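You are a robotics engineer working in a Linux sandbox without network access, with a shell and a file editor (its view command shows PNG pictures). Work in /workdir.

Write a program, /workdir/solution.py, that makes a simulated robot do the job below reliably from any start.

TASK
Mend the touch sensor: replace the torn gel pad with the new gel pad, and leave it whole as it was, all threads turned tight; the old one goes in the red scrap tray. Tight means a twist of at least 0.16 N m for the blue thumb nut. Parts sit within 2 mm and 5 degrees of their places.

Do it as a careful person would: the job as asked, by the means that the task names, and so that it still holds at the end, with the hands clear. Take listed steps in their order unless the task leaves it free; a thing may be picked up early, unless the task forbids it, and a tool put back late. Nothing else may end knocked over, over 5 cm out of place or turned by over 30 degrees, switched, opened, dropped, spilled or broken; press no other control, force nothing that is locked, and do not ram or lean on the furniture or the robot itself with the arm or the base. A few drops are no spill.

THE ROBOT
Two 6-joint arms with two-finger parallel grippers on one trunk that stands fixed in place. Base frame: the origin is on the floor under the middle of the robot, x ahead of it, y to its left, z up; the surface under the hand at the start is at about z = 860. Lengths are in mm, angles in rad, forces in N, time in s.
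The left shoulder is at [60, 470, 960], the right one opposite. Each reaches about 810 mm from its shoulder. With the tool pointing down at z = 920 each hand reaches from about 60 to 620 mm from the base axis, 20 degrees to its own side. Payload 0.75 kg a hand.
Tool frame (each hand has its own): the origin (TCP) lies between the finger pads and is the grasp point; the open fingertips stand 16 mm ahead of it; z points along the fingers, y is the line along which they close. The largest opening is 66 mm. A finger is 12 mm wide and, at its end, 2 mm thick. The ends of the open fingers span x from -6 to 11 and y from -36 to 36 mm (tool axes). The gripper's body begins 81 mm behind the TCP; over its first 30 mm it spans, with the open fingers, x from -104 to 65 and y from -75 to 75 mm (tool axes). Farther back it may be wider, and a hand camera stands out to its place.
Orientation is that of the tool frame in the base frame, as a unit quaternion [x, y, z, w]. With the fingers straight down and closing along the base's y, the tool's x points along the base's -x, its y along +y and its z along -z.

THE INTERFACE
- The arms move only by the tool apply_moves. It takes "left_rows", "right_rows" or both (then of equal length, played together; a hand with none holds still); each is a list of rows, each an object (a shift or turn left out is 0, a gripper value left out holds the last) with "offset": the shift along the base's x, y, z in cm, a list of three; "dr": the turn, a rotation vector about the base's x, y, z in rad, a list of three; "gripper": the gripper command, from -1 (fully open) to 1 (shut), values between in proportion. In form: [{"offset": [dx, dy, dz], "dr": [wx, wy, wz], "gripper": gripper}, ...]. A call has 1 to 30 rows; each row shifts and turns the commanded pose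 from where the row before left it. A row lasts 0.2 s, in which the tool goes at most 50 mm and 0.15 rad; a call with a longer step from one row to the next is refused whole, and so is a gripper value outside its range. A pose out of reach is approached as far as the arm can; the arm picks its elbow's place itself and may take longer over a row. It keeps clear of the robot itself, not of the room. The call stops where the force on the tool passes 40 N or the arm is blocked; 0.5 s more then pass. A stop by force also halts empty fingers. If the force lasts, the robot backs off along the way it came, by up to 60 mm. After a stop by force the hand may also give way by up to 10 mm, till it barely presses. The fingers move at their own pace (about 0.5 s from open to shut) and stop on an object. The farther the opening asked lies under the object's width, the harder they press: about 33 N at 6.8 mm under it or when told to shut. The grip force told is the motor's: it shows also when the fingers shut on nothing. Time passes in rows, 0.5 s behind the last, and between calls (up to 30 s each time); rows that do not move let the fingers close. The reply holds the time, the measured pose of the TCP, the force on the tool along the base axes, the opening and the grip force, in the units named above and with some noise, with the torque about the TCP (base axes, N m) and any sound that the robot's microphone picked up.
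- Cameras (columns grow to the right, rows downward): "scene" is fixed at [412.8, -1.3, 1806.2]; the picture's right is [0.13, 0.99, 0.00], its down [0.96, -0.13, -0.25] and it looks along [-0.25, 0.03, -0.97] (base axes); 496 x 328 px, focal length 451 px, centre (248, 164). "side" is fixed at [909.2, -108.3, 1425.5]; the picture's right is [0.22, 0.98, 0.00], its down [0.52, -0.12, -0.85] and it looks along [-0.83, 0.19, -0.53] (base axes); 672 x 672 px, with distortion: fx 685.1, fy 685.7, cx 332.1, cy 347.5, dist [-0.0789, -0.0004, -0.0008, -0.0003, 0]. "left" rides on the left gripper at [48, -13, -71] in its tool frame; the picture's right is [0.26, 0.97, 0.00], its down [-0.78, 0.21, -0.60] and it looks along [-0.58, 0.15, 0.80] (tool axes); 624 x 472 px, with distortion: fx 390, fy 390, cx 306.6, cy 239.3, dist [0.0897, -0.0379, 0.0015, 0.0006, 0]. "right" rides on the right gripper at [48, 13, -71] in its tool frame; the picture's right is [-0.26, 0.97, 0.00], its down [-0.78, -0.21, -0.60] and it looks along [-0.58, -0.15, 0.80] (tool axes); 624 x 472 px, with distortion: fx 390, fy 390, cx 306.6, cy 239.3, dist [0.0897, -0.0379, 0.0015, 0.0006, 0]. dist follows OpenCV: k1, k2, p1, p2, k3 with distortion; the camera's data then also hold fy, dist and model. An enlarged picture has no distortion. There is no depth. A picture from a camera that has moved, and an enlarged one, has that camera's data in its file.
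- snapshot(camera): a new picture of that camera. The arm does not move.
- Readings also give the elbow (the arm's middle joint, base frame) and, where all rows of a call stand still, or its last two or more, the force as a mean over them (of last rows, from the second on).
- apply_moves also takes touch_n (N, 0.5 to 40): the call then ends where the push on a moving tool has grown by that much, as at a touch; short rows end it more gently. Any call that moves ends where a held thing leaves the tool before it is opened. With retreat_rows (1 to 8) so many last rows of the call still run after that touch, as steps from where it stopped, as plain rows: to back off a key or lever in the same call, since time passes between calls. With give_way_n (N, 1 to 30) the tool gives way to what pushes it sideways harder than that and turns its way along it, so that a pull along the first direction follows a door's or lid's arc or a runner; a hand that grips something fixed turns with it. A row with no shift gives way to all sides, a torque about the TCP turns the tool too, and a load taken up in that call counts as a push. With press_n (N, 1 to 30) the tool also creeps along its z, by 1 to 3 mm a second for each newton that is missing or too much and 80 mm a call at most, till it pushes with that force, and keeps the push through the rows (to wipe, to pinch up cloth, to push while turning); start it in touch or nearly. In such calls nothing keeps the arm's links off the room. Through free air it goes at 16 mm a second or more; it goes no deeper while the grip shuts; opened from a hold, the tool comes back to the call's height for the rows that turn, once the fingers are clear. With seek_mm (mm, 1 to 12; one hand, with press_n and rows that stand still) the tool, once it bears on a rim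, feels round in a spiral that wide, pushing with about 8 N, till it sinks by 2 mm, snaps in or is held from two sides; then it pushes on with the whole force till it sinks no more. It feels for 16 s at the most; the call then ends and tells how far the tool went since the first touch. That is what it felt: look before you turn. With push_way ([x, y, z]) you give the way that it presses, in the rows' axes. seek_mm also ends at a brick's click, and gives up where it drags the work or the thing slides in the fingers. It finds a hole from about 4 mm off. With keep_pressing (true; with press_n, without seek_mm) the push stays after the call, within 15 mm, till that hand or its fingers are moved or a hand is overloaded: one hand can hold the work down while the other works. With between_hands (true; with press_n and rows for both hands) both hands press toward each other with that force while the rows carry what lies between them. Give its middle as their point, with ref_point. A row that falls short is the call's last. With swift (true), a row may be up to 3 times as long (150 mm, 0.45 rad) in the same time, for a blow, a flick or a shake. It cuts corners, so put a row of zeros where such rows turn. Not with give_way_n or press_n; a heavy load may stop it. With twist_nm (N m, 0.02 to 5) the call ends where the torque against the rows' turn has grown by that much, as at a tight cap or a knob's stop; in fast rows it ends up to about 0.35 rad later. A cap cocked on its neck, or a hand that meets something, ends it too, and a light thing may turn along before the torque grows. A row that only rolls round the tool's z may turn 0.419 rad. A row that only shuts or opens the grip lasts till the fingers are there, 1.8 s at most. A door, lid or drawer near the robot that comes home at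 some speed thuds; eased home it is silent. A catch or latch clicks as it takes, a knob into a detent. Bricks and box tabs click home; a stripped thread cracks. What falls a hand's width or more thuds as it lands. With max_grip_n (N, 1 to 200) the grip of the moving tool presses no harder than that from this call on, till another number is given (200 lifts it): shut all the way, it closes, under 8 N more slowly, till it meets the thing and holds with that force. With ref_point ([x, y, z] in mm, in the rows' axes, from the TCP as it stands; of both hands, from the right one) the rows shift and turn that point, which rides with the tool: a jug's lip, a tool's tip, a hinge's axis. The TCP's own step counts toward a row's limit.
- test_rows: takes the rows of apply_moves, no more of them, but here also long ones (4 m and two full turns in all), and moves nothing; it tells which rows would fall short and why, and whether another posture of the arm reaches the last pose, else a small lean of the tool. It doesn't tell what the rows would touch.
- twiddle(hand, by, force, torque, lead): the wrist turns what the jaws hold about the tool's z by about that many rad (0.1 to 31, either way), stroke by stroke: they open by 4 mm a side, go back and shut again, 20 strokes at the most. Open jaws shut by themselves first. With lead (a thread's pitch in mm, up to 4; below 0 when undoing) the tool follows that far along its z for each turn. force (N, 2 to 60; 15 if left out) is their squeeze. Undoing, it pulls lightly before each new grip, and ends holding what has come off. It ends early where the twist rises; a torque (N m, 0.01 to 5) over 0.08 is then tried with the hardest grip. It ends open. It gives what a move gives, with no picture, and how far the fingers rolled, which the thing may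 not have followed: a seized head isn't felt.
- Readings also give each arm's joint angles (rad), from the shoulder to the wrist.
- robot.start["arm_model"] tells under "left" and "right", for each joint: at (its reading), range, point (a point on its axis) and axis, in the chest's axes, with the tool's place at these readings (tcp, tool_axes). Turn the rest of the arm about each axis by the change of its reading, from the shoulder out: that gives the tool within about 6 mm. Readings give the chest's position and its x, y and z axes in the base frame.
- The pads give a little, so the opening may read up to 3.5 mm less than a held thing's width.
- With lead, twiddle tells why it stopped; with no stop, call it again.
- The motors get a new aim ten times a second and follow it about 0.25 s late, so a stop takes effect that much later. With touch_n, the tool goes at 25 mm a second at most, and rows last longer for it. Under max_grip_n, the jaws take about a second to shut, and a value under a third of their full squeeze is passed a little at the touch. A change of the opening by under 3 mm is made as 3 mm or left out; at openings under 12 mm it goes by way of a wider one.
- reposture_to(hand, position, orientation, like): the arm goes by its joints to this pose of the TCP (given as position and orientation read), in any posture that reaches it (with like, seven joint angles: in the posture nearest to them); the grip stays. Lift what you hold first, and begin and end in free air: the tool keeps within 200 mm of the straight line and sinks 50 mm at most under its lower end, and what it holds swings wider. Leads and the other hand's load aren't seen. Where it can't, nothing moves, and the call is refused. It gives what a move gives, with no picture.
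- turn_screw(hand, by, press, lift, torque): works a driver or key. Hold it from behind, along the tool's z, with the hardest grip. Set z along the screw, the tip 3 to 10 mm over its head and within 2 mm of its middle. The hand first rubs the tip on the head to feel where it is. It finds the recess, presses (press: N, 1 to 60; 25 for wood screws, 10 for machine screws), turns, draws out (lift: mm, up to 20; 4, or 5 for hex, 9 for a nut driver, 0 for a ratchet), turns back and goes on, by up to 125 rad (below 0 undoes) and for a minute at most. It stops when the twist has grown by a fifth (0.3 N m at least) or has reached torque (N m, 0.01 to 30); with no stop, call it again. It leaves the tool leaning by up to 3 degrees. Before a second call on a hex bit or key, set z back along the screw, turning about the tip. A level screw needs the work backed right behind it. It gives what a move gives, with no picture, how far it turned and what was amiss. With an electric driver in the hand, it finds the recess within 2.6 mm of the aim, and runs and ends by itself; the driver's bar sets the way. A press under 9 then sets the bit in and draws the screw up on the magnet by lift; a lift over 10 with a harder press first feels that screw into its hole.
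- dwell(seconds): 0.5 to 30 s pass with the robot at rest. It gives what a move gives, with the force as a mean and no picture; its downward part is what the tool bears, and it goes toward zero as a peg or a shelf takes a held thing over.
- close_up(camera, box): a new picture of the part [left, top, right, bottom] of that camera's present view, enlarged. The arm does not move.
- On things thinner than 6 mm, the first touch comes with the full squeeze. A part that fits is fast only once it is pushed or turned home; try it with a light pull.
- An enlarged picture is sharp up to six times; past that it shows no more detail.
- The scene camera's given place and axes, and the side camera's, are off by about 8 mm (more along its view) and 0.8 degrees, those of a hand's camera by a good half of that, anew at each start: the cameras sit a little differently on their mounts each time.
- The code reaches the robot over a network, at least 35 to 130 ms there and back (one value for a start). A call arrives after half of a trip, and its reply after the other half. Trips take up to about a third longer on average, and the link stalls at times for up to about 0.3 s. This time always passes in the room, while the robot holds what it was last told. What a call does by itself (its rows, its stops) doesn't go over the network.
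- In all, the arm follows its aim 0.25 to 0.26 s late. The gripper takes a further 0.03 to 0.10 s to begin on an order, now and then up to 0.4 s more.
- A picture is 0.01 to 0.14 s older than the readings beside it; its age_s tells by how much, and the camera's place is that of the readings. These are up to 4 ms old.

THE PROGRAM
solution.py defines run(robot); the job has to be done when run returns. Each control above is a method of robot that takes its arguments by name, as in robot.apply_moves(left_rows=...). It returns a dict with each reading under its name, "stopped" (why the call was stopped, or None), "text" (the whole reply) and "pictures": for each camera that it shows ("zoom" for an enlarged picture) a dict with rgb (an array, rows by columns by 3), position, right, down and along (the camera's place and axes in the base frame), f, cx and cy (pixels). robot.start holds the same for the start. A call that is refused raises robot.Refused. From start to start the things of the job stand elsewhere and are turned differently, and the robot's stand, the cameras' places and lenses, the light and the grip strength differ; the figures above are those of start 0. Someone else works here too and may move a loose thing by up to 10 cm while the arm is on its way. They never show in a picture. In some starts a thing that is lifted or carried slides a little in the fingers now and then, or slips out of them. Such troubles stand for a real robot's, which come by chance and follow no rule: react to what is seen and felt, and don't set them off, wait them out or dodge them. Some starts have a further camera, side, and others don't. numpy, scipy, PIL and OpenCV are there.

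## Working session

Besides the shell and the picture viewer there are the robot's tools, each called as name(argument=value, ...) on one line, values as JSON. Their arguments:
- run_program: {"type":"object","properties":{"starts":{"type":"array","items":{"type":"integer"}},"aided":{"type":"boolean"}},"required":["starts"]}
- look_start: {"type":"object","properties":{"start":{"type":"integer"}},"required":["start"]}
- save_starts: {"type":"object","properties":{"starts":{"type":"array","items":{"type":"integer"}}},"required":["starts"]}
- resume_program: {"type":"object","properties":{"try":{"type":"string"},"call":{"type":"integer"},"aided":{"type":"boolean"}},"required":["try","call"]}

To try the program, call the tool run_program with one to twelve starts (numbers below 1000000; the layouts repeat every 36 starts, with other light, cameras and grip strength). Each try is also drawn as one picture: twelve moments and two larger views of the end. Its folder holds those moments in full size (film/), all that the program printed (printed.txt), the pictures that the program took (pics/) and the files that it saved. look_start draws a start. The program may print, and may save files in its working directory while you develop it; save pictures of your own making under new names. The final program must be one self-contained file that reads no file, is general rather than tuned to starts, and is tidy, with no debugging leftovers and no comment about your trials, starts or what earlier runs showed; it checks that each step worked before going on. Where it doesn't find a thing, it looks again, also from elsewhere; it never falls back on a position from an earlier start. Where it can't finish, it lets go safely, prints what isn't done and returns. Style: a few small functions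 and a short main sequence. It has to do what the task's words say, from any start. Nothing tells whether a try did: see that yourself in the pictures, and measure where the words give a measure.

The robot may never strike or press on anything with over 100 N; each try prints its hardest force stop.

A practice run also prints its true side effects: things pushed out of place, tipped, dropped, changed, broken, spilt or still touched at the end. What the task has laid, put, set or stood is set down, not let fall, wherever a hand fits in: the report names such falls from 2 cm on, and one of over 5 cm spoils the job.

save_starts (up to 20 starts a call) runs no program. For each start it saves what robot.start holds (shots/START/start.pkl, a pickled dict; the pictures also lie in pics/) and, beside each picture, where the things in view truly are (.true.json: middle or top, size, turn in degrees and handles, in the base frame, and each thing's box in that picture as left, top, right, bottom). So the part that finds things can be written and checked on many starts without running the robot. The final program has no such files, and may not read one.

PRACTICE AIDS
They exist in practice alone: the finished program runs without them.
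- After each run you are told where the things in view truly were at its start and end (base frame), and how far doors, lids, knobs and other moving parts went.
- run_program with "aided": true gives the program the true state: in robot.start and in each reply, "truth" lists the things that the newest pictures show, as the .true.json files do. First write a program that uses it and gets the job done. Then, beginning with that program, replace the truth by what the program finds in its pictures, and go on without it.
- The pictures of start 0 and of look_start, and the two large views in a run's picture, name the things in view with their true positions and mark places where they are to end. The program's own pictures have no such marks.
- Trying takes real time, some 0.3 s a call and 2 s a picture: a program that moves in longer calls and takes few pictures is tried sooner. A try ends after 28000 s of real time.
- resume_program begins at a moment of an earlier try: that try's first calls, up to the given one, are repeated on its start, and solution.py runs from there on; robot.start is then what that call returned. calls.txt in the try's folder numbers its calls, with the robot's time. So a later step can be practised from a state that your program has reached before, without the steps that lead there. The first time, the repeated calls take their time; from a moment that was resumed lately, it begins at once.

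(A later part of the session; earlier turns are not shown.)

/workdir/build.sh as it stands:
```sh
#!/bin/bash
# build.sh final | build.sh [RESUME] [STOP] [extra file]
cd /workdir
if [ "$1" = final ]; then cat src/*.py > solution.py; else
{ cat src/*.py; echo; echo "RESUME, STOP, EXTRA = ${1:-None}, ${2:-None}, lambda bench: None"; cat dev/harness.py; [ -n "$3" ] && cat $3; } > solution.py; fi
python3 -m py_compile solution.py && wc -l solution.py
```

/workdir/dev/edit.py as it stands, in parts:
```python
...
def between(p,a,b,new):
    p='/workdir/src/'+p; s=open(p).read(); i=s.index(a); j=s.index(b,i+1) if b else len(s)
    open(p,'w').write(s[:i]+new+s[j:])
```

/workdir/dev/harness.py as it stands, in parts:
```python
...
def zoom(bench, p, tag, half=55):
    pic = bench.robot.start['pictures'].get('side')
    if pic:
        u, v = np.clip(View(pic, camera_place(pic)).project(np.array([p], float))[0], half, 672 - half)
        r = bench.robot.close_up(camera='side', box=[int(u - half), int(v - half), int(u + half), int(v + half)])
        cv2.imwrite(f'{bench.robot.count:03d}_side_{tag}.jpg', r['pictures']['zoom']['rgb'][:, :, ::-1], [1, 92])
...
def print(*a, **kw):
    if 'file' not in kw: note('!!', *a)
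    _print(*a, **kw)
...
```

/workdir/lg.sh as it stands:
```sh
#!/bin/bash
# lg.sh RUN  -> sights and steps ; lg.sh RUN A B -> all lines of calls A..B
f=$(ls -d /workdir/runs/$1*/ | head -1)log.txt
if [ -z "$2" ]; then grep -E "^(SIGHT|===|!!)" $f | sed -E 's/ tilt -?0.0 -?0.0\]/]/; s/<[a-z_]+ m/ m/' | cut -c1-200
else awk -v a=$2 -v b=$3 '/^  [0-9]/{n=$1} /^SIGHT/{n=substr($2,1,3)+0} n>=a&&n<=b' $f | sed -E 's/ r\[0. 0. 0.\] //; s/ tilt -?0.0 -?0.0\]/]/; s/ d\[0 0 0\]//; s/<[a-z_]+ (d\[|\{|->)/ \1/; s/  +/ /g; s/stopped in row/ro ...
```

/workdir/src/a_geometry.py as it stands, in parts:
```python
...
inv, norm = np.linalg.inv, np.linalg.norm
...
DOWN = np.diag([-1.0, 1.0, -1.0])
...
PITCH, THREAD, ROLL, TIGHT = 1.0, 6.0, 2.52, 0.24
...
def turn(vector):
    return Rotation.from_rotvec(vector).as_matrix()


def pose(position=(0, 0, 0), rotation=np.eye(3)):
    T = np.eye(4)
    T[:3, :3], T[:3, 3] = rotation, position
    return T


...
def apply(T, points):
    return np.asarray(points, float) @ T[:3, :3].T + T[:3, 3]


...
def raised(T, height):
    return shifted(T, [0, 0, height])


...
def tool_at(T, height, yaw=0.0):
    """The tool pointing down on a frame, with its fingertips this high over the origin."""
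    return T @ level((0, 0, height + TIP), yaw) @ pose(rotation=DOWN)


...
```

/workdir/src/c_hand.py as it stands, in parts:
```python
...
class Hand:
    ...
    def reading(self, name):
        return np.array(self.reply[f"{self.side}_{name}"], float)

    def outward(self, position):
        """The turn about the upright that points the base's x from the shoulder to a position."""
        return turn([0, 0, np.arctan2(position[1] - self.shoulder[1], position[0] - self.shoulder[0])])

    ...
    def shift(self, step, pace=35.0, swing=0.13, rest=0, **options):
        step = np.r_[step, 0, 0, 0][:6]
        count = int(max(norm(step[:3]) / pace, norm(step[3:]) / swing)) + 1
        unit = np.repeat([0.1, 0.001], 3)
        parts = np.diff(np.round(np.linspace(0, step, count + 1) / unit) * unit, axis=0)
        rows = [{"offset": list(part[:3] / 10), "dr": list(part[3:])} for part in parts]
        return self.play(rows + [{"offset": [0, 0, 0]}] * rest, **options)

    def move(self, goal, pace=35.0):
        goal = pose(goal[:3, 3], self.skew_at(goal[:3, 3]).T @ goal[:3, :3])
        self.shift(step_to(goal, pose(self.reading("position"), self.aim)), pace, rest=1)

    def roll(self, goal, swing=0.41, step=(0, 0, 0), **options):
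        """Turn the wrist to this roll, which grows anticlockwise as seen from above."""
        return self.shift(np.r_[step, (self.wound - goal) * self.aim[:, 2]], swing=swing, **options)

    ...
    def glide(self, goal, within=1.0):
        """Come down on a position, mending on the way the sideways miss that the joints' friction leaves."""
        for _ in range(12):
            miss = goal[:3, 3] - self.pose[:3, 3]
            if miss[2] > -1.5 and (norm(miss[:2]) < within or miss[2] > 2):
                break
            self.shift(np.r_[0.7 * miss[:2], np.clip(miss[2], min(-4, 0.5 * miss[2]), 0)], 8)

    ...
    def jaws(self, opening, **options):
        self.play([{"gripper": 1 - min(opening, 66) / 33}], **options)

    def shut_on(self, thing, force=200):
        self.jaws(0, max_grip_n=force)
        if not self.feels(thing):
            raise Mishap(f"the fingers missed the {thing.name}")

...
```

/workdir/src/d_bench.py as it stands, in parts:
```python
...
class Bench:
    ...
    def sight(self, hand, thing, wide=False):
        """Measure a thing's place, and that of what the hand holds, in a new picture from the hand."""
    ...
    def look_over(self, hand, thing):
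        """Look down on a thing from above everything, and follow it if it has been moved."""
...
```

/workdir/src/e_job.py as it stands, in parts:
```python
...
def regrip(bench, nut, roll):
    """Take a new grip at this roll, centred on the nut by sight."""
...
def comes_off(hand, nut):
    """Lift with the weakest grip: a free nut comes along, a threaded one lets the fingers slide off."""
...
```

```bash
cd /workdir; ./lg.sh 019_start0 | sed -n 1,60p | cut -c1-170; ./lg.sh 019_start0 400 440 200
```

```text
!! The sensor is mended.
=== END (call 389)
SIGHT 394_sensor look_over<reach_round m [0.81] [324.9 60.1 -1.3 yaw 67.1] moved [ 4.9 -3.6 -1.9] skew [-3.2 -0.9 -0. ]
SIGHT 397_sensor reach_round<visit<EXTRA m [0.71] [326.6 61.8 -1.8 yaw 67.2] moved [ 1.7  1.7 -0.5] skew [-2.5 -0.   0. ]
SIGHT 407_nut regrip<visit<EXTRA m [1.0] [307.1 21.1 76.8 yaw 67.2] moved [-2.8 -1.1 -0.8] skew [-2.5  0.   0. ]
SIGHT 409_nut regrip<visit<EXTRA m [0.98] [307.1 21.5 76.7 yaw 67.2] moved [-0.   0.4 -0.1] skew [-2.5  0.1  0. ]
SIGHT 411_nut regrip<visit<EXTRA m [0.97] [306.9 21.3 76.6 yaw 67.2] moved [-0.2 -0.2 -0.1] skew [-2.5  0.1  0. ]
!! nut0 turns 5.43 z946 yaw143 bez930/0 s[319.0, 62.0] tz 0.07 -> 4.63 z945 yaw-157 bez930/0 s[318.0, 64.0]
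SIGHT 418_nut regrip<visit<EXTRA m [0.97] [303.7 23.9 75.2 yaw 67.2] moved [-3.2  2.6 -1.4] skew [-2.5  0.1  0. ]
SIGHT 420_nut regrip<visit<EXTRA m [0.98] [303.7 23.8 76.1 yaw 67.2] moved [ 0.1 -0.1  0.9] skew [-2.5  0.2  0. ]
!! nut0 turns 4.63 z945 yaw-156 bez930/0 s[318.0, 64.0] tz 0.02 -> 3.83 z944 yaw-78 bez930/0 s[317.0, 65.0]
SIGHT 427_nut regrip<visit<EXTRA m [1.0] [302.1 25.4 74.7 yaw 67.2] moved [-1.6  1.6 -1.4] skew [-2.5  0.2  0. ]
SIGHT 429_nut regrip<visit<EXTRA m [0.98] [301.9 25.3 75.4 yaw 67.2] moved [-0.3 -0.1  0.7] skew [-2.5  0.2  0. ]
SIGHT 431_nut regrip<visit<EXTRA m [0.98] [301.9 25.3 75.4 yaw 67.2] moved [ 0. -0.  0.] skew [-2.5  0.3  0. ]
!! nut0 turns 3.83 z944 yaw-78 bez930/0 s[317.0, 65.0] tz 0.04 -> 3.03 z943 yaw-17 bez930/0 s[316.0, 67.0]
SIGHT 438_nut regrip<visit<EXTRA m [0.98] [299.8 27.5 73.9 yaw 67.2] moved [-2.   2.2 -1.5] skew [-2.5  0.3  0. ]
SIGHT 440_nut regrip<visit<EXTRA m [0.97] [299.8 27.3 74.6 yaw 67.2] moved [ 0.  -0.2  0.7] skew [-2.5  0.3  0. ]
!! nut0 turns 3.03 z943 yaw-16 bez930/0 s[315.0, 67.0] tz 0.04 -> 2.24 z942 yaw70 bez930/0 s[315.0, 68.0]
SIGHT 451_sensor look_over<reach_round m [0.91] [318.2 66.5 -2.6 yaw 59.9] moved [ 1.7 -0.5 -0.1] skew [-3.7 -0.3  0. ]
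SIGHT 454_sensor reach_round<visit<EXTRA m [0.85] [316.4 68.6 -1.4 yaw 60.0] moved [-1.8  2.1  1.2] skew [-4.1 -0.6 -0. ]
SIGHT 463_nut regrip<visit<EXTRA m [0.95] [336.4 105.8 77.0 yaw 60.0] moved [-1.6  0.  -1. ] skew [-4.  -0.5 -0. ]
SIGHT 465_nut regrip<visit<EXTRA m [0.96] [336.5 105.8 76.8 yaw 60.0] moved [ 0.1 -0.  -0.2] skew [-4.  -0.4 -0. ]
SIGHT 467_nut regrip<visit<EXTRA m [0.95] [336.3 106.1 76.7 yaw 60.0] moved [-0.1  0.3 -0.2] skew [-4.  -0.4  0. ]
!! nut1 turns 5.45 z946 yaw141 bez930/0 s[315.0, 68.0] tz 0.03 -> 4.66 z945 yaw-145 bez930/0 s[316.0, 71.0]
SIGHT 474_nut regrip<visit<EXTRA m [0.96] [339.1 108.3 75.5 yaw 60.0] moved [ 2.7  2.3 -1.2] skew [-3.9 -0.3  0. ]
SIGHT 476_nut regrip<visit<EXTRA m [0.98] [339.1 108.4 76.0 yaw 60.0] moved [0.  0.1 0.5] skew [-3.8 -0.2  0. ]
!! nut1 turns 4.66 z945 yaw-144 bez930/0 s[316.0, 71.0] tz 0.02 -> 3.86 z944 yaw-68 bez930/0 s[317.0, 73.0]
SIGHT 483_nut regrip<visit<EXTRA m [0.96] [338.7 111.4 74.5 yaw 60.0] moved [-0.4  3.  -1.5] skew [-3.8 -0.1  0. ]
SIGHT 485_nut regrip<visit<EXTRA m [0.96] [338.5 111.5 75.2 yaw 60.0] moved [-0.2  0.2  0.7] skew [-3.8 -0.1  0. ]
SIGHT 487_nut regrip<visit<EXTRA m [0.96] [338.6 111.5 75.5 yaw 60.0] moved [ 0.1 -0.   0.3] skew [-3.7 -0.   0. ]
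!! nut1 turns 3.86 z944 yaw-69 bez930/0 s[316.0, 74.0] tz 0.04 -> 3.07 z943 yaw-7 bez930/0 s[315.0, 77.0]
SIGHT 494_nut regrip<visit<EXTRA m [0.98] [336.4 116.0 73.9 yaw 60.0] moved [-2.2  4.5 -1.6] skew [-3.7  0.   0. ]
SIGHT 496_nut regrip<visit<EXTRA m [0.97] [336.2 115.6 74.5 yaw 60.0] moved [-0.1 -0.4  0.6] skew [-3.6  0.1  0. ]
!! nut1 turns 3.07 z943 yaw-7 bez930/0 s[315.0, 77.0] tz -0.02 -> 2.27 z942 yaw78 bez930/0 s[316.0, 79.0]
SIGHT 508_sensor look_over<reach_round m [0.87] [319.2 77.5 -2.1 yaw 62.0] moved [ 4.5 -0.9  0.5] skew [-3.7 -0.2  0. ]
SIGHT 511_sensor reach_round<visit<EXTRA m [0.77] [320.7 77.3 -1.8 yaw 62.0] moved [ 1.4 -0.2  0.2] skew [-3.8 -0.   0. ]
SIGHT 520_nut regrip<visit<EXTRA m [0.98] [299.4 39.4 73.8 yaw 62.0] moved [-1.  -0.  -0.6] skew [-3.7  0.   0. ]
SIGHT 522_nut regrip<visit<EXTRA m [0.96] [299.6 39.4 73.9 yaw 62.0] moved [0.1 0.  0.1] skew [-3.7  0.1  0. ]
SIGHT 524_nut regrip<visit<EXTRA m [0.94] [299.3 39.8 73.7 yaw 62.0] moved [-0.3  0.4 -0.2] skew [-3.6  0.1  0. ]
SIGHT 526_nut regrip<visit<EXTRA m [0.95] [299.4 39.7 73.8 yaw 62.0] moved [ 0.1 -0.1  0. ] skew [-3.6  0.1  0. ]
!! nut0 turns 2.24 z942 yaw71 bez930/0 s[316.0, 79.0] tz 0.02 0.02 0.07 0.07 -> 1.74 z942 yaw-106 bez930/0 s[314.0, 80.0]
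SIGHT 541_sensor look_over<reach_round m [0.77] [317.1 79.6 -2.3 yaw 60.0] moved [-2.5  1.9  0.2] skew [-3.8  0.2  0. ]
SIGHT 544_sensor reach_round<visit<EXTRA m [0.65] [314.7 82.5 -2.0 yaw 59.6] moved [-2.4  2.9  0.3] skew [-4.   0.5  0. ]
SIGHT 553_nut regrip<visit<EXTRA m [0.97] [335.3 118.6 73.8 yaw 59.6] moved [-1.1 -1.  -0.5] skew [-4.   0.5  0. ]
SIGHT 555_nut regrip<visit<EXTRA m [0.97] [335.3 118.7 73.8 yaw 59.6] moved [0.  0.1 0. ] skew [-3.9  0.5  0. ]
SIGHT 557_nut regrip<visit<EXTRA m [0.97] [335.3 118.5 73.8 yaw 59.6] moved [ 0.  -0.2 -0. ] skew [-3.8  0.5  0. ]
!! nut1 turns 2.27 z943 yaw78 bez930/0 s[313.0, 81.0] tz 0.02 0.02 0.00 0.07 -> 1.78 z942 yaw-103 bez930/0 s[312.0, 83.0]
SIGHT 571_sensor look_over<reach_round m [0.81] [314.3 82.3 -1.8 yaw 62.5] moved [0.7 1.  0.7] skew [-3.9  0.1  0. ]
SIGHT 574_sensor reach_round<visit<EXTRA m [0.67] [316.5 81.6 -1.5 yaw 62.5] moved [ 2.2 -0.8  0.4] skew [-4.   0.2  0. ]
SIGHT 582_nut regrip<visit<EXTRA m [0.95] [296.1 43.9 73.5 yaw 62.5] moved [-0.5  0.5 -0.8] skew [-3.9  0.3  0. ]
SIGHT 584_nut regrip<visit<EXTRA m [0.94] [296.1 43.6 73.4 yaw 62.5] moved [-0.1 -0.3 -0.1] skew [-3.9  0.3  0. ]
SIGHT 586_nut regrip<visit<EXTRA m [0.93] [295.8 43.6 73.5 yaw 62.5] moved [-0.3  0.   0.1] skew [-3.8  0.3  0. ]
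SIGHT 588_nut regrip<visit<EXTRA m [0.94] [296.2 43.6 73.4 yaw 62.5] moved [ 0.5 -0.  -0. ] skew [-3.7  0.4  0. ]
!! nut0 turns 1.74 z942 yaw-104 bez930/0 s[312.0, 83.0] tz 0.00 0.00 0.02 0.03 -> 1.24 z941 yaw88 bez930/0 s[309.0, 84.0]
SIGHT 603_sensor look_over<reach_round m [0.74] [311.7 82.9 -2.1 yaw 60.2] moved [-4.3  1.2  0.2] skew [-3.9  0.2  0. ]
SIGHT 606_sensor reach_round<visit<EXTRA m [0.65] [310.0 85.9 -2.1 yaw 59.9] moved [-1.7  3.   0. ] skew [-4.1  0.5  0. ]
SIGHT 617_nut regrip<visit<EXTRA m [0.95] [330.5 122.2 73.3 yaw 59.9] moved [-1.1 -0.9 -0.3] skew [-4.   0.5  0. ]
SIGHT 619_nut regrip<visit<EXTRA m [0.96] [330.3 122.4 73.2 yaw 59.9] moved [-0.1  0.2 -0.1] skew [-4.   0.5  0. ]
SIGHT 621_nut regrip<visit<EXTRA m [0.98] [330.7 122.1 73.2 yaw 59.9] moved [ 0.3 -0.3  0. ] skew [-3.9  0.6  0. ]
SIGHT 623_nut regrip<visit<EXTRA m [0.97] [330.4 122.6 73.5 yaw 59.9] moved [-0.2  0.5  0.3] skew [-3.9  0.6  0. ]
 400 t541 l glide<reach_round d[ 0.5 0.3 -4. ] -> p[309.3 21.3 86.2] z[0.7 4.5] q0.69 f[ 4.4 -6.9 1.7] tz-0.01 w34.8 g0.0 
 401 t542 l glide<reach_round d[ 0.4 0.6 -3.5] -> p[308.7 22.4 81.3] z[0.6 4.8] q0.69 f[ 3.7 -7.4 1.9] tz0.06 w34.8 g0.0 
 402 t542 l glide<reach_round d[ 0.9 -0.1 0. ] -> p[308.7 22.3 81.3] z[0.6 4.8] q0.69 f[ 2.3 -4.2 0. ] tz0.00 w34.8 g0.1 
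 403 t543 l glide<reach_round d[ 0.9 -0.1 0. ] -> p[309. 22.4 81.5] z[0.7 4.8] q0.69 f[ 0.9 -2.1 -1.7] tz-0.01 w34.8 g0.0 
 404 t544 l reach_round<visit<EXTRA d[0. 0. 2.] -> p[309.3 22.8 81.7] z[0.6 4.8] q0.68 f[-0.7 2.3 -3.1] tz-0.03 w34.8 g0.0 
 405 t544 l jaws<regrip -> p[309.3 22.7 82. ] z[0.6 4.8] q0.68 f[-1.9 1.3 -2.4] tz0.01 w34.8 g0.0 
 406 t546 l roll<regrip d[0. 0. 0.] r[ -4.4 -4.2 105. ] -> p[309.9 22. 80.8] z[0.8 3.3] q2.51 f[ 3.8 -8.9 0.7] tz-0.02 w34.8 g0.0 
SIGHT 407_nut regrip<visit<EXTRA m [1.0] [307.1 21.1 76.8 yaw 67.2] moved [-2.8 -1.1 -0.8] skew [-2.5 0. 0. ]
 truth sensor bo [320.0, 62.0, 900.0] -110.0 0; gel pad [320.0, 63.0, 923.0] -110.0 0; bezel [320.0, 63.0, 930.0] -110.0 0; blue thum [334.0, 103.0, 946.0] 29.0 0; blue thum [305.0, 22.0, 946.0] 33.0 
 408 t547 l regrip<visit<EXTRA d[-1.8 -0.8 0.8] -> p[309.9 21.8 81.8] z[0.8 3. ] q2.52 f[ 2.8 -6.2 0.1] tz-0.03 w34.8 g0.0 
SIGHT 409_nut regrip<visit<EXTRA m [0.98] [307.1 21.5 76.7 yaw 67.2] moved [-0. 0.4 -0.1] skew [-2.5 0.1 0. ]
 truth sensor bo [320.0, 62.0, 900.0] -110.0 0; gel pad [320.0, 63.0, 923.0] -110.0 0; bezel [320.0, 63.0, 930.0] -110.0 0; blue thum [334.0, 103.0, 946.0] 29.0 0; blue thum [305.0, 22.0, 946.0] 33.0 
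 410 t548 l regrip<visit<EXTRA d[-1.8 -0.2 -0.1] -> p[308.8 21.8 82.1] z[0.8 3. ] q2.52 f[ 4.2 -8.1 1.1] tz-0.04 w34.8 g0.1 
SIGHT 411_nut regrip<visit<EXTRA m [0.97] [306.9 21.3 76.6 yaw 67.2] moved [-0.2 -0.2 -0.1] skew [-2.5 0.1 0. ]
 truth sensor bo [320.0, 62.0, 900.0] -110.0 0; gel pad [320.0, 63.0, 923.0] -110.0 0; bezel [320.0, 63.0, 930.0] -110.0 0; blue thum [334.0, 103.0, 946.0] 29.0 0; blue thum [305.0, 22.0, 946.0] 33.0 
 412 t549 l jaws<shut_on<regrip{'max_grip_n': 200} -> p[308.7 22.3 81.6] z[1. 3.] q2.52 f[ 5.2 -9.2 -0.2] tz-0.01 w21.0 g33.1 
 414 t555 l roll<stroke d[0. 0. 0.] r[ 12. 11.6 -288.6] -> p[304.9 23. 82.5] z[2.1 4.2] q-2.51 f[-1.9 1.5 -0.8] tz0.07 w19.8 g33.0 
!! nut0 turns 5.43 z946 yaw143 bez930/0 s[319.0, 62.0] tz 0.07 -> 4.63 z945 yaw-157 bez930/0 s[318.0, 64.0]
 416 t556 l jaws<regrip -> p[305.9 21.8 82.6] z[2.1 3.9] q-2.51 f[ 2. -3.7 0.2] tz0.01 w34.8 g0.1 
 417 t559 l roll<regrip d[0. 0. 0.] r[-11.9 -11.6 287.9] -> p[306.6 21.7 82.1] z[0.9 3.2] q2.50 f[ 5.1 -8.4 0.3] tz0.04 w34.8 g0.1 
SIGHT 418_nut regrip<visit<EXTRA m [0.97] [303.7 23.9 75.2 yaw 67.2] moved [-3.2 2.6 -1.4] skew [-2.5 0.1 0. ]
 truth sensor bo [318.0, 64.0, 900.0] -113.0 0; gel pad [318.0, 64.0, 923.0] -113.0 0; bezel [318.0, 65.0, 930.0] -112.0 0; blue thum [334.0, 104.0, 946.0] 27.0 0; blue thum [301.0, 25.0, 945.0] 90.0 
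 419 t560 l regrip<visit<EXTRA d[-1.9 1.7 -1.5] -> p[305.9 23.3 80.8] z[0.9 3.2] q2.50 f[ 4.6 -8.3 1.4] tz0.03 w34.8 g0.1 
SIGHT 420_nut regrip<visit<EXTRA m [0.98] [303.7 23.8 76.1 yaw 67.2] moved [ 0.1 -0.1 0.9] skew [-2.5 0.2 0. ]
 truth sensor bo [318.0, 64.0, 900.0] -113.0 0; gel pad [318.0, 64.0, 923.0] -113.0 0; bezel [318.0, 65.0, 930.0] -112.0 0; blue thum [334.0, 104.0, 946.0] 27.0 0; blue thum [301.0, 25.0, 945.0] 90.0 
 421 t561 l jaws<shut_on<regrip{'max_grip_n': 200} -> p[305.6 23.6 80.9] z[1.1 3.2] q2.51 f[ 2.5 -5.6 -0.4] tz0.00 w21.2 g33.3 
 423 t568 l roll<stroke d[0. 0. 0.] r[ 11.9 11.6 -287.5] -> p[304.1 24.4 81.2] z[2.1 4. ] q-2.50 f[ 0.2 -2.9 2.1] tz0.02 w21.0 g33.5 
!! nut0 turns 4.63 z945 yaw-156 bez930/0 s[318.0, 64.0] tz 0.02 -> 3.83 z944 yaw-78 bez930/0 s[317.0, 65.0]
 425 t569 l jaws<regrip -> p[305.1 22.2 81. ] z[2.4 3.3] q-2.51 f[ 3.4 -7.6 0.8] tz-0.02 w35.0 g0.1 
 426 t572 l roll<regrip d[0. 0. 0.] r[-11.7 -11.5 287.6] -> p[305.2 23.1 81.5] z[0.7 3. ] q2.50 f[ 2.3 -6.7 0.7] tz0.00 w35.0 g0.1 
SIGHT 427_nut regrip<visit<EXTRA m [1.0] [302.1 25.4 74.7 yaw 67.2] moved [-1.6 1.6 -1.4] skew [-2.5 0.2 0. ]
 truth sensor bo [317.0, 65.0, 900.0] -114.0 0; gel pad [317.0, 66.0, 923.0] -114.0 0; bezel [317.0, 66.0, 930.0] -114.0 0; blue thum [334.0, 105.0, 946.0] 25.0 0; blue thum [300.0, 26.0, 944.0] 168.0
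 428 t573 l regrip<visit<EXTRA d[-1.9 1.8 -1.4] -> p[304.7 24.9 79.6] z[0.6 3.3] q2.51 f[ 4.1 -7.9 1.7] tz0.00 w35.0 g0.0 
SIGHT 429_nut regrip<visit<EXTRA m [0.98] [301.9 25.3 75.4 yaw 67.2] moved [-0.3 -0.1 0.7] skew [-2.5 0.2 0. ]
 truth sensor bo [317.0, 65.0, 900.0] -114.0 0; gel pad [317.0, 66.0, 923.0] -114.0 0; bezel [317.0, 66.0, 930.0] -114.0 0; blue thum [334.0, 105.0, 946.0] 25.0 0; blue thum [300.0, 26.0, 944.0] 168.0
 430 t574 l regrip<visit<EXTRA d[-1.7 0.2 0.6] -> p[304.3 24.7 80.1] z[0.8 3.3] q2.51 f[ 4.1 -6.8 0.5] tz0.00 w35.0 g0.1 
SIGHT 431_nut regrip<visit<EXTRA m [0.98] [301.9 25.3 75.4 yaw 67.2] moved [ 0. -0. 0.] skew [-2.5 0.3 0. ]
 truth sensor bo [317.0, 65.0, 900.0] -114.0 0; gel pad [317.0, 66.0, 923.0] -114.0 0; bezel [317.0, 66.0, 930.0] -114.0 0; blue thum [334.0, 105.0, 946.0] 25.0 0; blue thum [300.0, 26.0, 944.0] 168.0
 432 t575 l jaws<shut_on<regrip{'max_grip_n': 200} -> p[303.9 24.9 80.1] z[0.9 3. ] q2.51 f[ 4.9 -7.2 0.8] tz-0.01 w21.2 g32.8 
 434 t581 l roll<stroke d[0. 0. 0.] r[ 11.7 11.5 -287.9] -> p[302.5 26.5 81.1] z[2.3 3.8] q-2.50 f[ 3.9 -6.8 1.2] tz0.04 w19.8 g33.5 
!! nut0 turns 3.83 z944 yaw-78 bez930/0 s[317.0, 65.0] tz 0.04 -> 3.03 z943 yaw-17 bez930/0 s[316.0, 67.0]
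 436 t582 l jaws<regrip -> p[302.1 26.2 81.2] z[2.2 3.7] q-2.51 f[ 1.8 -3.7 -0.4] tz0.04 w34.8 g0.0 
 437 t585 l roll<regrip d[0. 0. 0.] r[-11.7 -11.5 287.5] -> p[301.4 24.6 80.8] z[0.7 3.2] q2.50 f[ 4.1 -7.8 0.6] tz0.01 w34.8 g0.0 
SIGHT 438_nut regrip<visit<EXTRA m [0.98] [299.8 27.5 73.9 yaw 67.2] moved [-2. 2.2 -1.5] skew [-2.5 0.3 0. ]
 truth sensor bo [316.0, 67.0, 900.0] -116.0 0; gel pad [316.0, 67.0, 923.0] -116.0 0; bezel [316.0, 68.0, 930.0] -115.0 0; blue thum [335.0, 106.0, 946.0] 24.0 0; blue thum [297.0, 28.0, 943.0] -133.
 439 t586 l regrip<visit<EXTRA d[-0.7 2.2 -1.5] -> p[299.8 27.4 79.9] z[0.8 3.4] q2.50 f[ 3.8 -7. 0.9] tz-0.01 w34.8 g0.0 
SIGHT 440_nut regrip<visit<EXTRA m [0.97] [299.8 27.3 74.6 yaw 67.2] moved [ 0. -0.2 0.7] skew [-2.5 0.3 0. ]
 truth sensor bo [316.0, 67.0, 900.0] -116.0 0; gel pad [316.0, 67.0, 923.0] -116.0 0; bezel [316.0, 68.0, 930.0] -115.0 0; blue thum [335.0, 106.0, 946.0] 24.0 0; blue thum [297.0, 28.0, 943.0] -133.
```

```bash
cd /workdir; cat dev/edit.py; cp -r src /tmp/src_c4; python3 - <<'EOF'
import sys; sys.path.insert(0,'dev')
from edit import *
between('src/e_job.py','def regrip(','def comes_off(','''def grip_nut(bench, nut, roll):
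    """From close above the sensor, come down on a nut with the wrist at this roll and grip it."""
    hand = bench.hand
    hand.roll(roll)
    above = np.r_[nut.place[:2, 3], hand.pose[2, 3]]
    hand.move(pose(above, hand.outward(above) @ turn([0, 0, roll]) @ DOWN))
    bench.sight(hand, bench.sensor)
    hand.glide(tool_at(nut.place, nut.hold))
    hand.shut_on(nut)


def stroke(hand, nut, roll, **options):
    """Turn the gripped nut with the wrist, and tell whether its twist ended that."""
    before = hand.wound
    stopped = hand.roll(roll, **options)
    nut.turns += (hand.wound - before) / (2 * np.pi)
    return stopped


''')
EOF
cat > dev/x_even.py <<'EOF'
def tr(bench, nut):
    bench.robot.snapshot(camera='left')
    t = bench.robot.truth or []; n = [x for x in t if x['name'] == 'blue thumb nut']; s = [x for x in t if x['name'] == 'sensor body']; z = [x for x in t if x['name'] == 'bezel']
    n = min(n, key=lambda x: norm(np.array(x['centre'][:2]) - nut.place[:2, 3])) if n else None
    return f"z{n['centre'][2]:.0f} yaw{(n['yaw'] - s[0]['yaw'] + 180) % 360 - 180:.0f} bez{z[0]['centre'][2] if z else 0:.0f}/{z[0]['tilt'] if z else ''} s{s[0]['centre'][:2]} {s[0]['yaw']}" if n and s else '?'
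def visit(bench, k, span, parts, limit=0.33, start=ROLL):
    hand, nut = bench.hand, bench.nuts[k]
    grip_nut(bench, nut, start); o = f"nut{k} {nut.turns:.2f} {tr(bench, nut) if parts > 1 else ''} w{hand.opening} tz"
    for j in range(parts):
        stroke(hand, nut, start - span * (j + 1) / parts, swing=0.41 if parts == 1 else 0.1, rest=2 * (parts > 1)); tz = hand.reading('wrist_torque')[2]; o += f" {tz:.2f}"
        if abs(tz) > limit: break
    print(o, f'-> {nut.turns:.2f}', tr(bench, nut)); hand.jaws(35); hand.shift([0, 0, 33], 10)
    return abs(tz) > limit
def EXTRA(bench):
    hand = bench.hand; bench.look_over(hand, bench.sensor); hand.move(raised(hand.pose, -20)); hand.jaws(35)
    while max(n.turns for n in bench.nuts) > 0.1:
        k = int(np.argmax([n.turns for n in bench.nuts])); visit(bench, k, min(2 * ROLL, 2 * np.pi * bench.nuts[k].turns), 1)
    done = [False, False]
    for r in range(7):
        for k in (0, 1):
            if not done[k]: done[k] = visit(bench, k, 1.0, 5, start=0.5)
    zoom(bench, apply(bench.sensor.place, [0, 0, 70]), 'end', 45)
    for k in (0, 1): visit(bench, k, -0.8, 8, 1, start=0)
plan = lambda bench: []
EOF
./build.sh '("017_start0",10)' None dev/x_even.py
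```

```text
def edit(p,*pairs):
    p='/workdir/src/'+p; s=open(p).read()
    for a,b in pairs:
        assert s.count(a)==1,(p,a,s.count(a)); s=s.replace(a,b)
    open(p,'w').write(s)
def between(p,a,b,new):
    p='/workdir/src/'+p; s=open(p).read(); i=s.index(a); j=s.index(b,i+1) if b else len(s)
    open(p,'w').write(s[:i]+new+s[j:])
1103 solution.py
Traceback (most recent call last):
  File "<stdin>", line 3, in <module>
  File "/workdir/dev/edit.py", line 7, in between
    p='/workdir/src/'+p; s=open(p).read(); i=s.index(a); j=s.index(b,i+1) if b else len(s)
                           ~~~~^^^
FileNotFoundError: [Errno 2] No such file or directory: '/workdir/src/src/e_job.py'
```

resume_program(try="runs/017_start0", call=389, aided=true)

```text
start 0: the program ran to its end; ended at 536 s after 6 calls; force stops 0; side effects: none; picture: runs/021_start0/film.png
truly, at the start (base frame, mm): sensor body middle [323.0, 59.0, 900.0], turned -112.0 degrees; gel pad middle [405.0, 241.0, 873.0], turned -85.0 degrees; bezel middle [323.0, 59.0, 930.0], turned -112.0 degrees; blue thumb nut middle [338.0, 99.0, 940.0], turned -112.0 degrees; blue thumb nut middle [307.0, 19.0, 940.0], turned -112.0 degrees; torn gel pad middle [323.0, 59.0, 923.0], turned -112.0 degrees; red scrap tray top [298.0, -195.0, 864.0], turned -63.0 degrees; scrap tray middle [298.0, -195.0, 873.0], turned -63.0 degrees; ink pad middle [540.0, 240.0, 866.0], turned -94.0 degrees; kitchen scale tare button middle [507.0, -142.0, 879.0], slid to -0.0 (shut 0.0, open 2.0); rubber stamp middle [540.0, 100.0, 899.0], turned -82.0 degrees; stapler arm middle [551.0, 430.0, 901.0], turned to -0.0 degrees (shut 0.0, open 9.0); stapler middle [550.0, 430.0, 876.0], turned -15.0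 degrees; kitchen scale middle [595.0, -90.0, 869.0], turned -92.0 degrees; mug middle [700.0, 280.0, 907.0], turned 110.0 degrees; pen pot middle [695.0, 110.0, 909.0], turned -90.0 degrees
truly, at the end (base frame, mm): sensor body middle [320.0, 62.0, 900.0], turned -110.0 degrees; gel pad middle [320.0, 63.0, 923.0], turned -110.0 degrees; bezel middle [320.0, 63.0, 930.0], turned -110.0 degrees; blue thumb nut middle [334.0, 103.0, 946.0], turned 29.0 degrees; blue thumb nut middle [305.0, 22.0, 946.0], turned 33.0 degrees; torn gel pad middle [296.0, -197.0, 877.0], turned 148.0 degrees; red scrap tray top [298.0, -195.0, 864.0], turned -63.0 degrees; rubber stamp middle [540.0, 100.0, 899.0], turned -82.0 degrees; scrap tray middle [298.0, -195.0, 873.0], turned -63.0 degrees; spray head middle [493.0, -686.0, 988.0], turned -90.0 degrees; kitchen scale tare button middle [507.0, -142.0, 879.0], slid to -0.0 (shut 0.0, open 2.0); ink pad middle [540.0, 240.0, 866.0], turned -94.0 degrees; kitchen scale middle [595.0, -90.0, 869.0], turned -92.0 degrees; spray bottle middle [493.0, -700.0, 959.0], turned -90.0 degrees; pen pot middle [695.0, 110.0, 909.0], turned -90.0 degrees
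truly, parts that move: kitchen scale tare button slides from 0 (shut) to 2 (open) mm: -0 at the start, -0 to -0 on the way, -0 at the end; stapler arm turns from 0 (shut) to 9 (open) degrees: -0 at the start, -0 to -0 on the way, -0 at the end
The sensor is mended.
Traceback (most recent call last):
  File "solution.py", line 1077, in run
    EXTRA(bench)
    ~~~~~^^^^^^^
  File "solution.py", line 1096, in EXTRA
    k = int(np.argmax([n.turns for n in bench.nuts])); visit(bench, k, min(2 * ROLL, 2 * np.pi * bench.nuts[k].turns), 1)
                                                       ~~~~~^^^^^^^^^^^^^^^^^^^^^^^^^^^^^^^^^^^^^^^^^^^^^^^^^^^^^^^^^^^^^
  File "solution.py", line 1087, in visit
    grip_nut(bench, nut, start); o = f"nut{k} {nut.turns:.2f} {tr(bench, nut) if parts > 1 else ''} w{hand.opening} tz"
    ^^^^^^^^
NameError: name 'grip_nut' is not defined
```

```bash
cd /workdir; python3 - <<'EOF'
import sys; sys.path.insert(0,'dev')
from edit import *
between('e_job.py','def regrip(','def comes_off(','''def grip_nut(bench, nut, roll):
    """From close above the sensor, come down on a nut with the wrist at this roll and grip it."""
    hand = bench.hand
    hand.roll(roll)
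    above = np.r_[nut.place[:2, 3], hand.pose[2, 3]]
    hand.move(pose(above, hand.outward(above) @ turn([0, 0, roll]) @ DOWN))
    bench.sight(hand, bench.sensor)
    hand.glide(tool_at(nut.place, nut.hold))
    hand.shut_on(nut)


def stroke(hand, nut, roll, **options):
    """Turn the gripped nut with the wrist, and tell whether its twist ended that."""
    before = hand.wound
    stopped = hand.roll(roll, **options)
    nut.turns += (hand.wound - before) / (2 * np.pi)
    return stopped


''')
EOF
./build.sh '("017_start0",10)' None dev/x_even.py; grep -c grip_nut solution.py
```

```text
1100 solution.py
2
```

resume_program(try="runs/017_start0", call=389, aided=true)

```text
start 0: the program ran to its end; ended at 855 s after 295 calls; force stops 0; side effects: none; picture: runs/022_start0/film.png
truly, at the start (base frame, mm): sensor body middle [323.0, 59.0, 900.0], turned -112.0 degrees; gel pad middle [405.0, 241.0, 873.0], turned -85.0 degrees; bezel middle [323.0, 59.0, 930.0], turned -112.0 degrees; blue thumb nut middle [338.0, 99.0, 940.0], turned -112.0 degrees; blue thumb nut middle [307.0, 19.0, 940.0], turned -112.0 degrees; torn gel pad middle [323.0, 59.0, 923.0], turned -112.0 degrees; red scrap tray top [298.0, -195.0, 864.0], turned -63.0 degrees; scrap tray middle [298.0, -195.0, 873.0], turned -63.0 degrees; ink pad middle [540.0, 240.0, 866.0], turned -94.0 degrees; kitchen scale tare button middle [507.0, -142.0, 879.0], slid to -0.0 (shut 0.0, open 2.0); rubber stamp middle [540.0, 100.0, 899.0], turned -82.0 degrees; stapler arm middle [551.0, 430.0, 901.0], turned to -0.0 degrees (shut 0.0, open 9.0); stapler middle [550.0, 430.0, 876.0], turned -15.0 degrees; kitchen scale middle [595.0, -90.0, 869.0], turned -92.0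 degrees; mug middle [700.0, 280.0, 907.0], turned 110.0 degrees; pen pot middle [695.0, 110.0, 909.0], turned -90.0 degrees
truly, at the end (base frame, mm): sensor body middle [298.0, 76.0, 900.0], turned -109.0 degrees; gel pad middle [298.0, 75.0, 923.0], turned -109.0 degrees; bezel middle [298.0, 76.0, 930.0], turned -109.0 degrees; blue thumb nut middle [312.0, 116.0, 940.0], turned -165.0 degrees; blue thumb nut middle [284.0, 35.0, 940.0], turned -130.0 degrees; torn gel pad middle [296.0, -197.0, 877.0], turned 148.0 degrees; red scrap tray top [298.0, -195.0, 864.0], turned -63.0 degrees; spray head middle [493.0, -686.0, 988.0], turned -90.0 degrees; stapler arm middle [551.0, 430.0, 901.0], turned to -0.0 degrees (shut 0.0, open 9.0); spray bottle middle [493.0, -700.0, 959.0], turned -90.0 degrees; scrap tray middle [298.0, -195.0, 873.0], turned -63.0 degrees; stapler middle [550.0, 430.0, 876.0], turned -15.0 degrees; ink pad middle [540.0, 240.0, 866.0], turned -94.0 degrees
truly, parts that move: kitchen scale tare button slides from 0 (shut) to 2 (open) mm: -0 at the start, -0 to -0 on the way, -0 at the end; stapler arm turns from 0 (shut) to 9 (open) degrees: -0 at the start, -0 to -0 on the way, -0 at the end
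The sensor is mended.
nut1 5.45  w19.8 tz 0.02 -> 4.65 z945 yaw-156 bez930/0 s[317.0, 65.0] -107.0
nut0 5.43  w21.2 tz 0.05 -> 4.63 z945 yaw-146 bez930/0 s[316.0, 65.0] -108.0
nut1 4.65  w21.2 tz 0.07 -> 3.85 z944 yaw-88 bez930/0 s[314.0, 67.0] -106.0
nut0 4.63  w19.8 tz 0.04 -> 3.83 z944 yaw-73 bez930/0 s[312.0, 67.0] -108.0
nut1 3.85  w19.8 tz 0.04 -> 3.04 z943 yaw-20 bez930/0 s[312.0, 68.0] -108.0
nut0 3.83  w21.2 tz 0.01 -> 3.03 z943 yaw4 bez930/0 s[309.0, 68.0] -111.0
nut1 3.04  w21.2 tz 0.05 -> 2.24 z942 yaw48 bez930/0 s[308.0, 70.0] -109.0
nut0 3.03  w21.0 tz 0.06 -> 2.22 z942 yaw67 bez930/0 s[307.0, 70.0] -109.0
nut1 2.24  w19.8 tz 0.03 -> 1.43 z942 yaw114 bez930/0 s[306.0, 72.0] -107.0
nut0 2.22  w20.5 tz 0.00 -> 1.42 z942 yaw153 bez930/0 s[304.0, 72.0] -110.0
nut1 1.43  w21.2 tz 0.03 -> 0.63 z941 yaw-179 bez930/0 s[303.0, 74.0] -108.0
nut0 1.42  w21.0 tz 0.01 -> 0.62 z941 yaw-130 bez930/0 s[302.0, 73.0] -109.0
nut1 0.63  w19.8 tz 0.09 -> -0.00 z940 yaw-49 bez930/0 s[300.0, 76.0] -106.0
nut0 0.62  w21.0 tz 0.10 -> 0.00 z940 yaw9 bez930/0 s[297.0, 76.0] -109.0
nut0 0.00 z940 yaw9 bez930/0 s[297.0, 76.0] -109.0 w19.8 tz 0.12 0.19 0.14 0.21 0.20 -> -0.16 z940 yaw-48 bez930/0 s[297.0, 76.0] -109.0
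nut1 -0.00 z940 yaw-48 bez930/0 s[297.0, 76.0] -109.0 w21.0 tz 0.07 0.20 0.21 0.28 0.08 -> -0.17 z940 yaw-85 bez930/0 s[298.0, 76.0] -109.0
nut0 -0.16 z940 yaw-49 bez930/0 s[298.0, 76.0] -109.0 w20.8 tz 0.10 0.30 0.41 -> -0.26 z940 yaw-65 bez930/0 s[298.0, 76.0] -109.0
nut1 -0.17 z940 yaw-85 bez930/0 s[298.0, 76.0] -109.0 w21.0 tz 0.19 0.36 -> -0.24 z940 yaw-89 bez930/0 s[298.0, 76.0] -109.0
nut0 -0.26 z940 yaw-64 bez930/0 s[298.0, 76.0] -110.0 w20.0 tz -0.29 -0.32 -0.24 -0.27 -0.17 -0.19 -0.13 -0.18 -> -0.14 z940 yaw-21 bez930/0 s[298.0, 76.0] -109.0
nut1 -0.24 z940 yaw-89 bez930/0 s[298.0, 76.0] -109.0 w20.5 tz -0.04 -0.08 -0.21 -0.18 -0.16 -0.13 -0.16 -0.12 -> -0.12 z940 yaw-56 bez930/0 s[298.0, 76.0] -109.0
```

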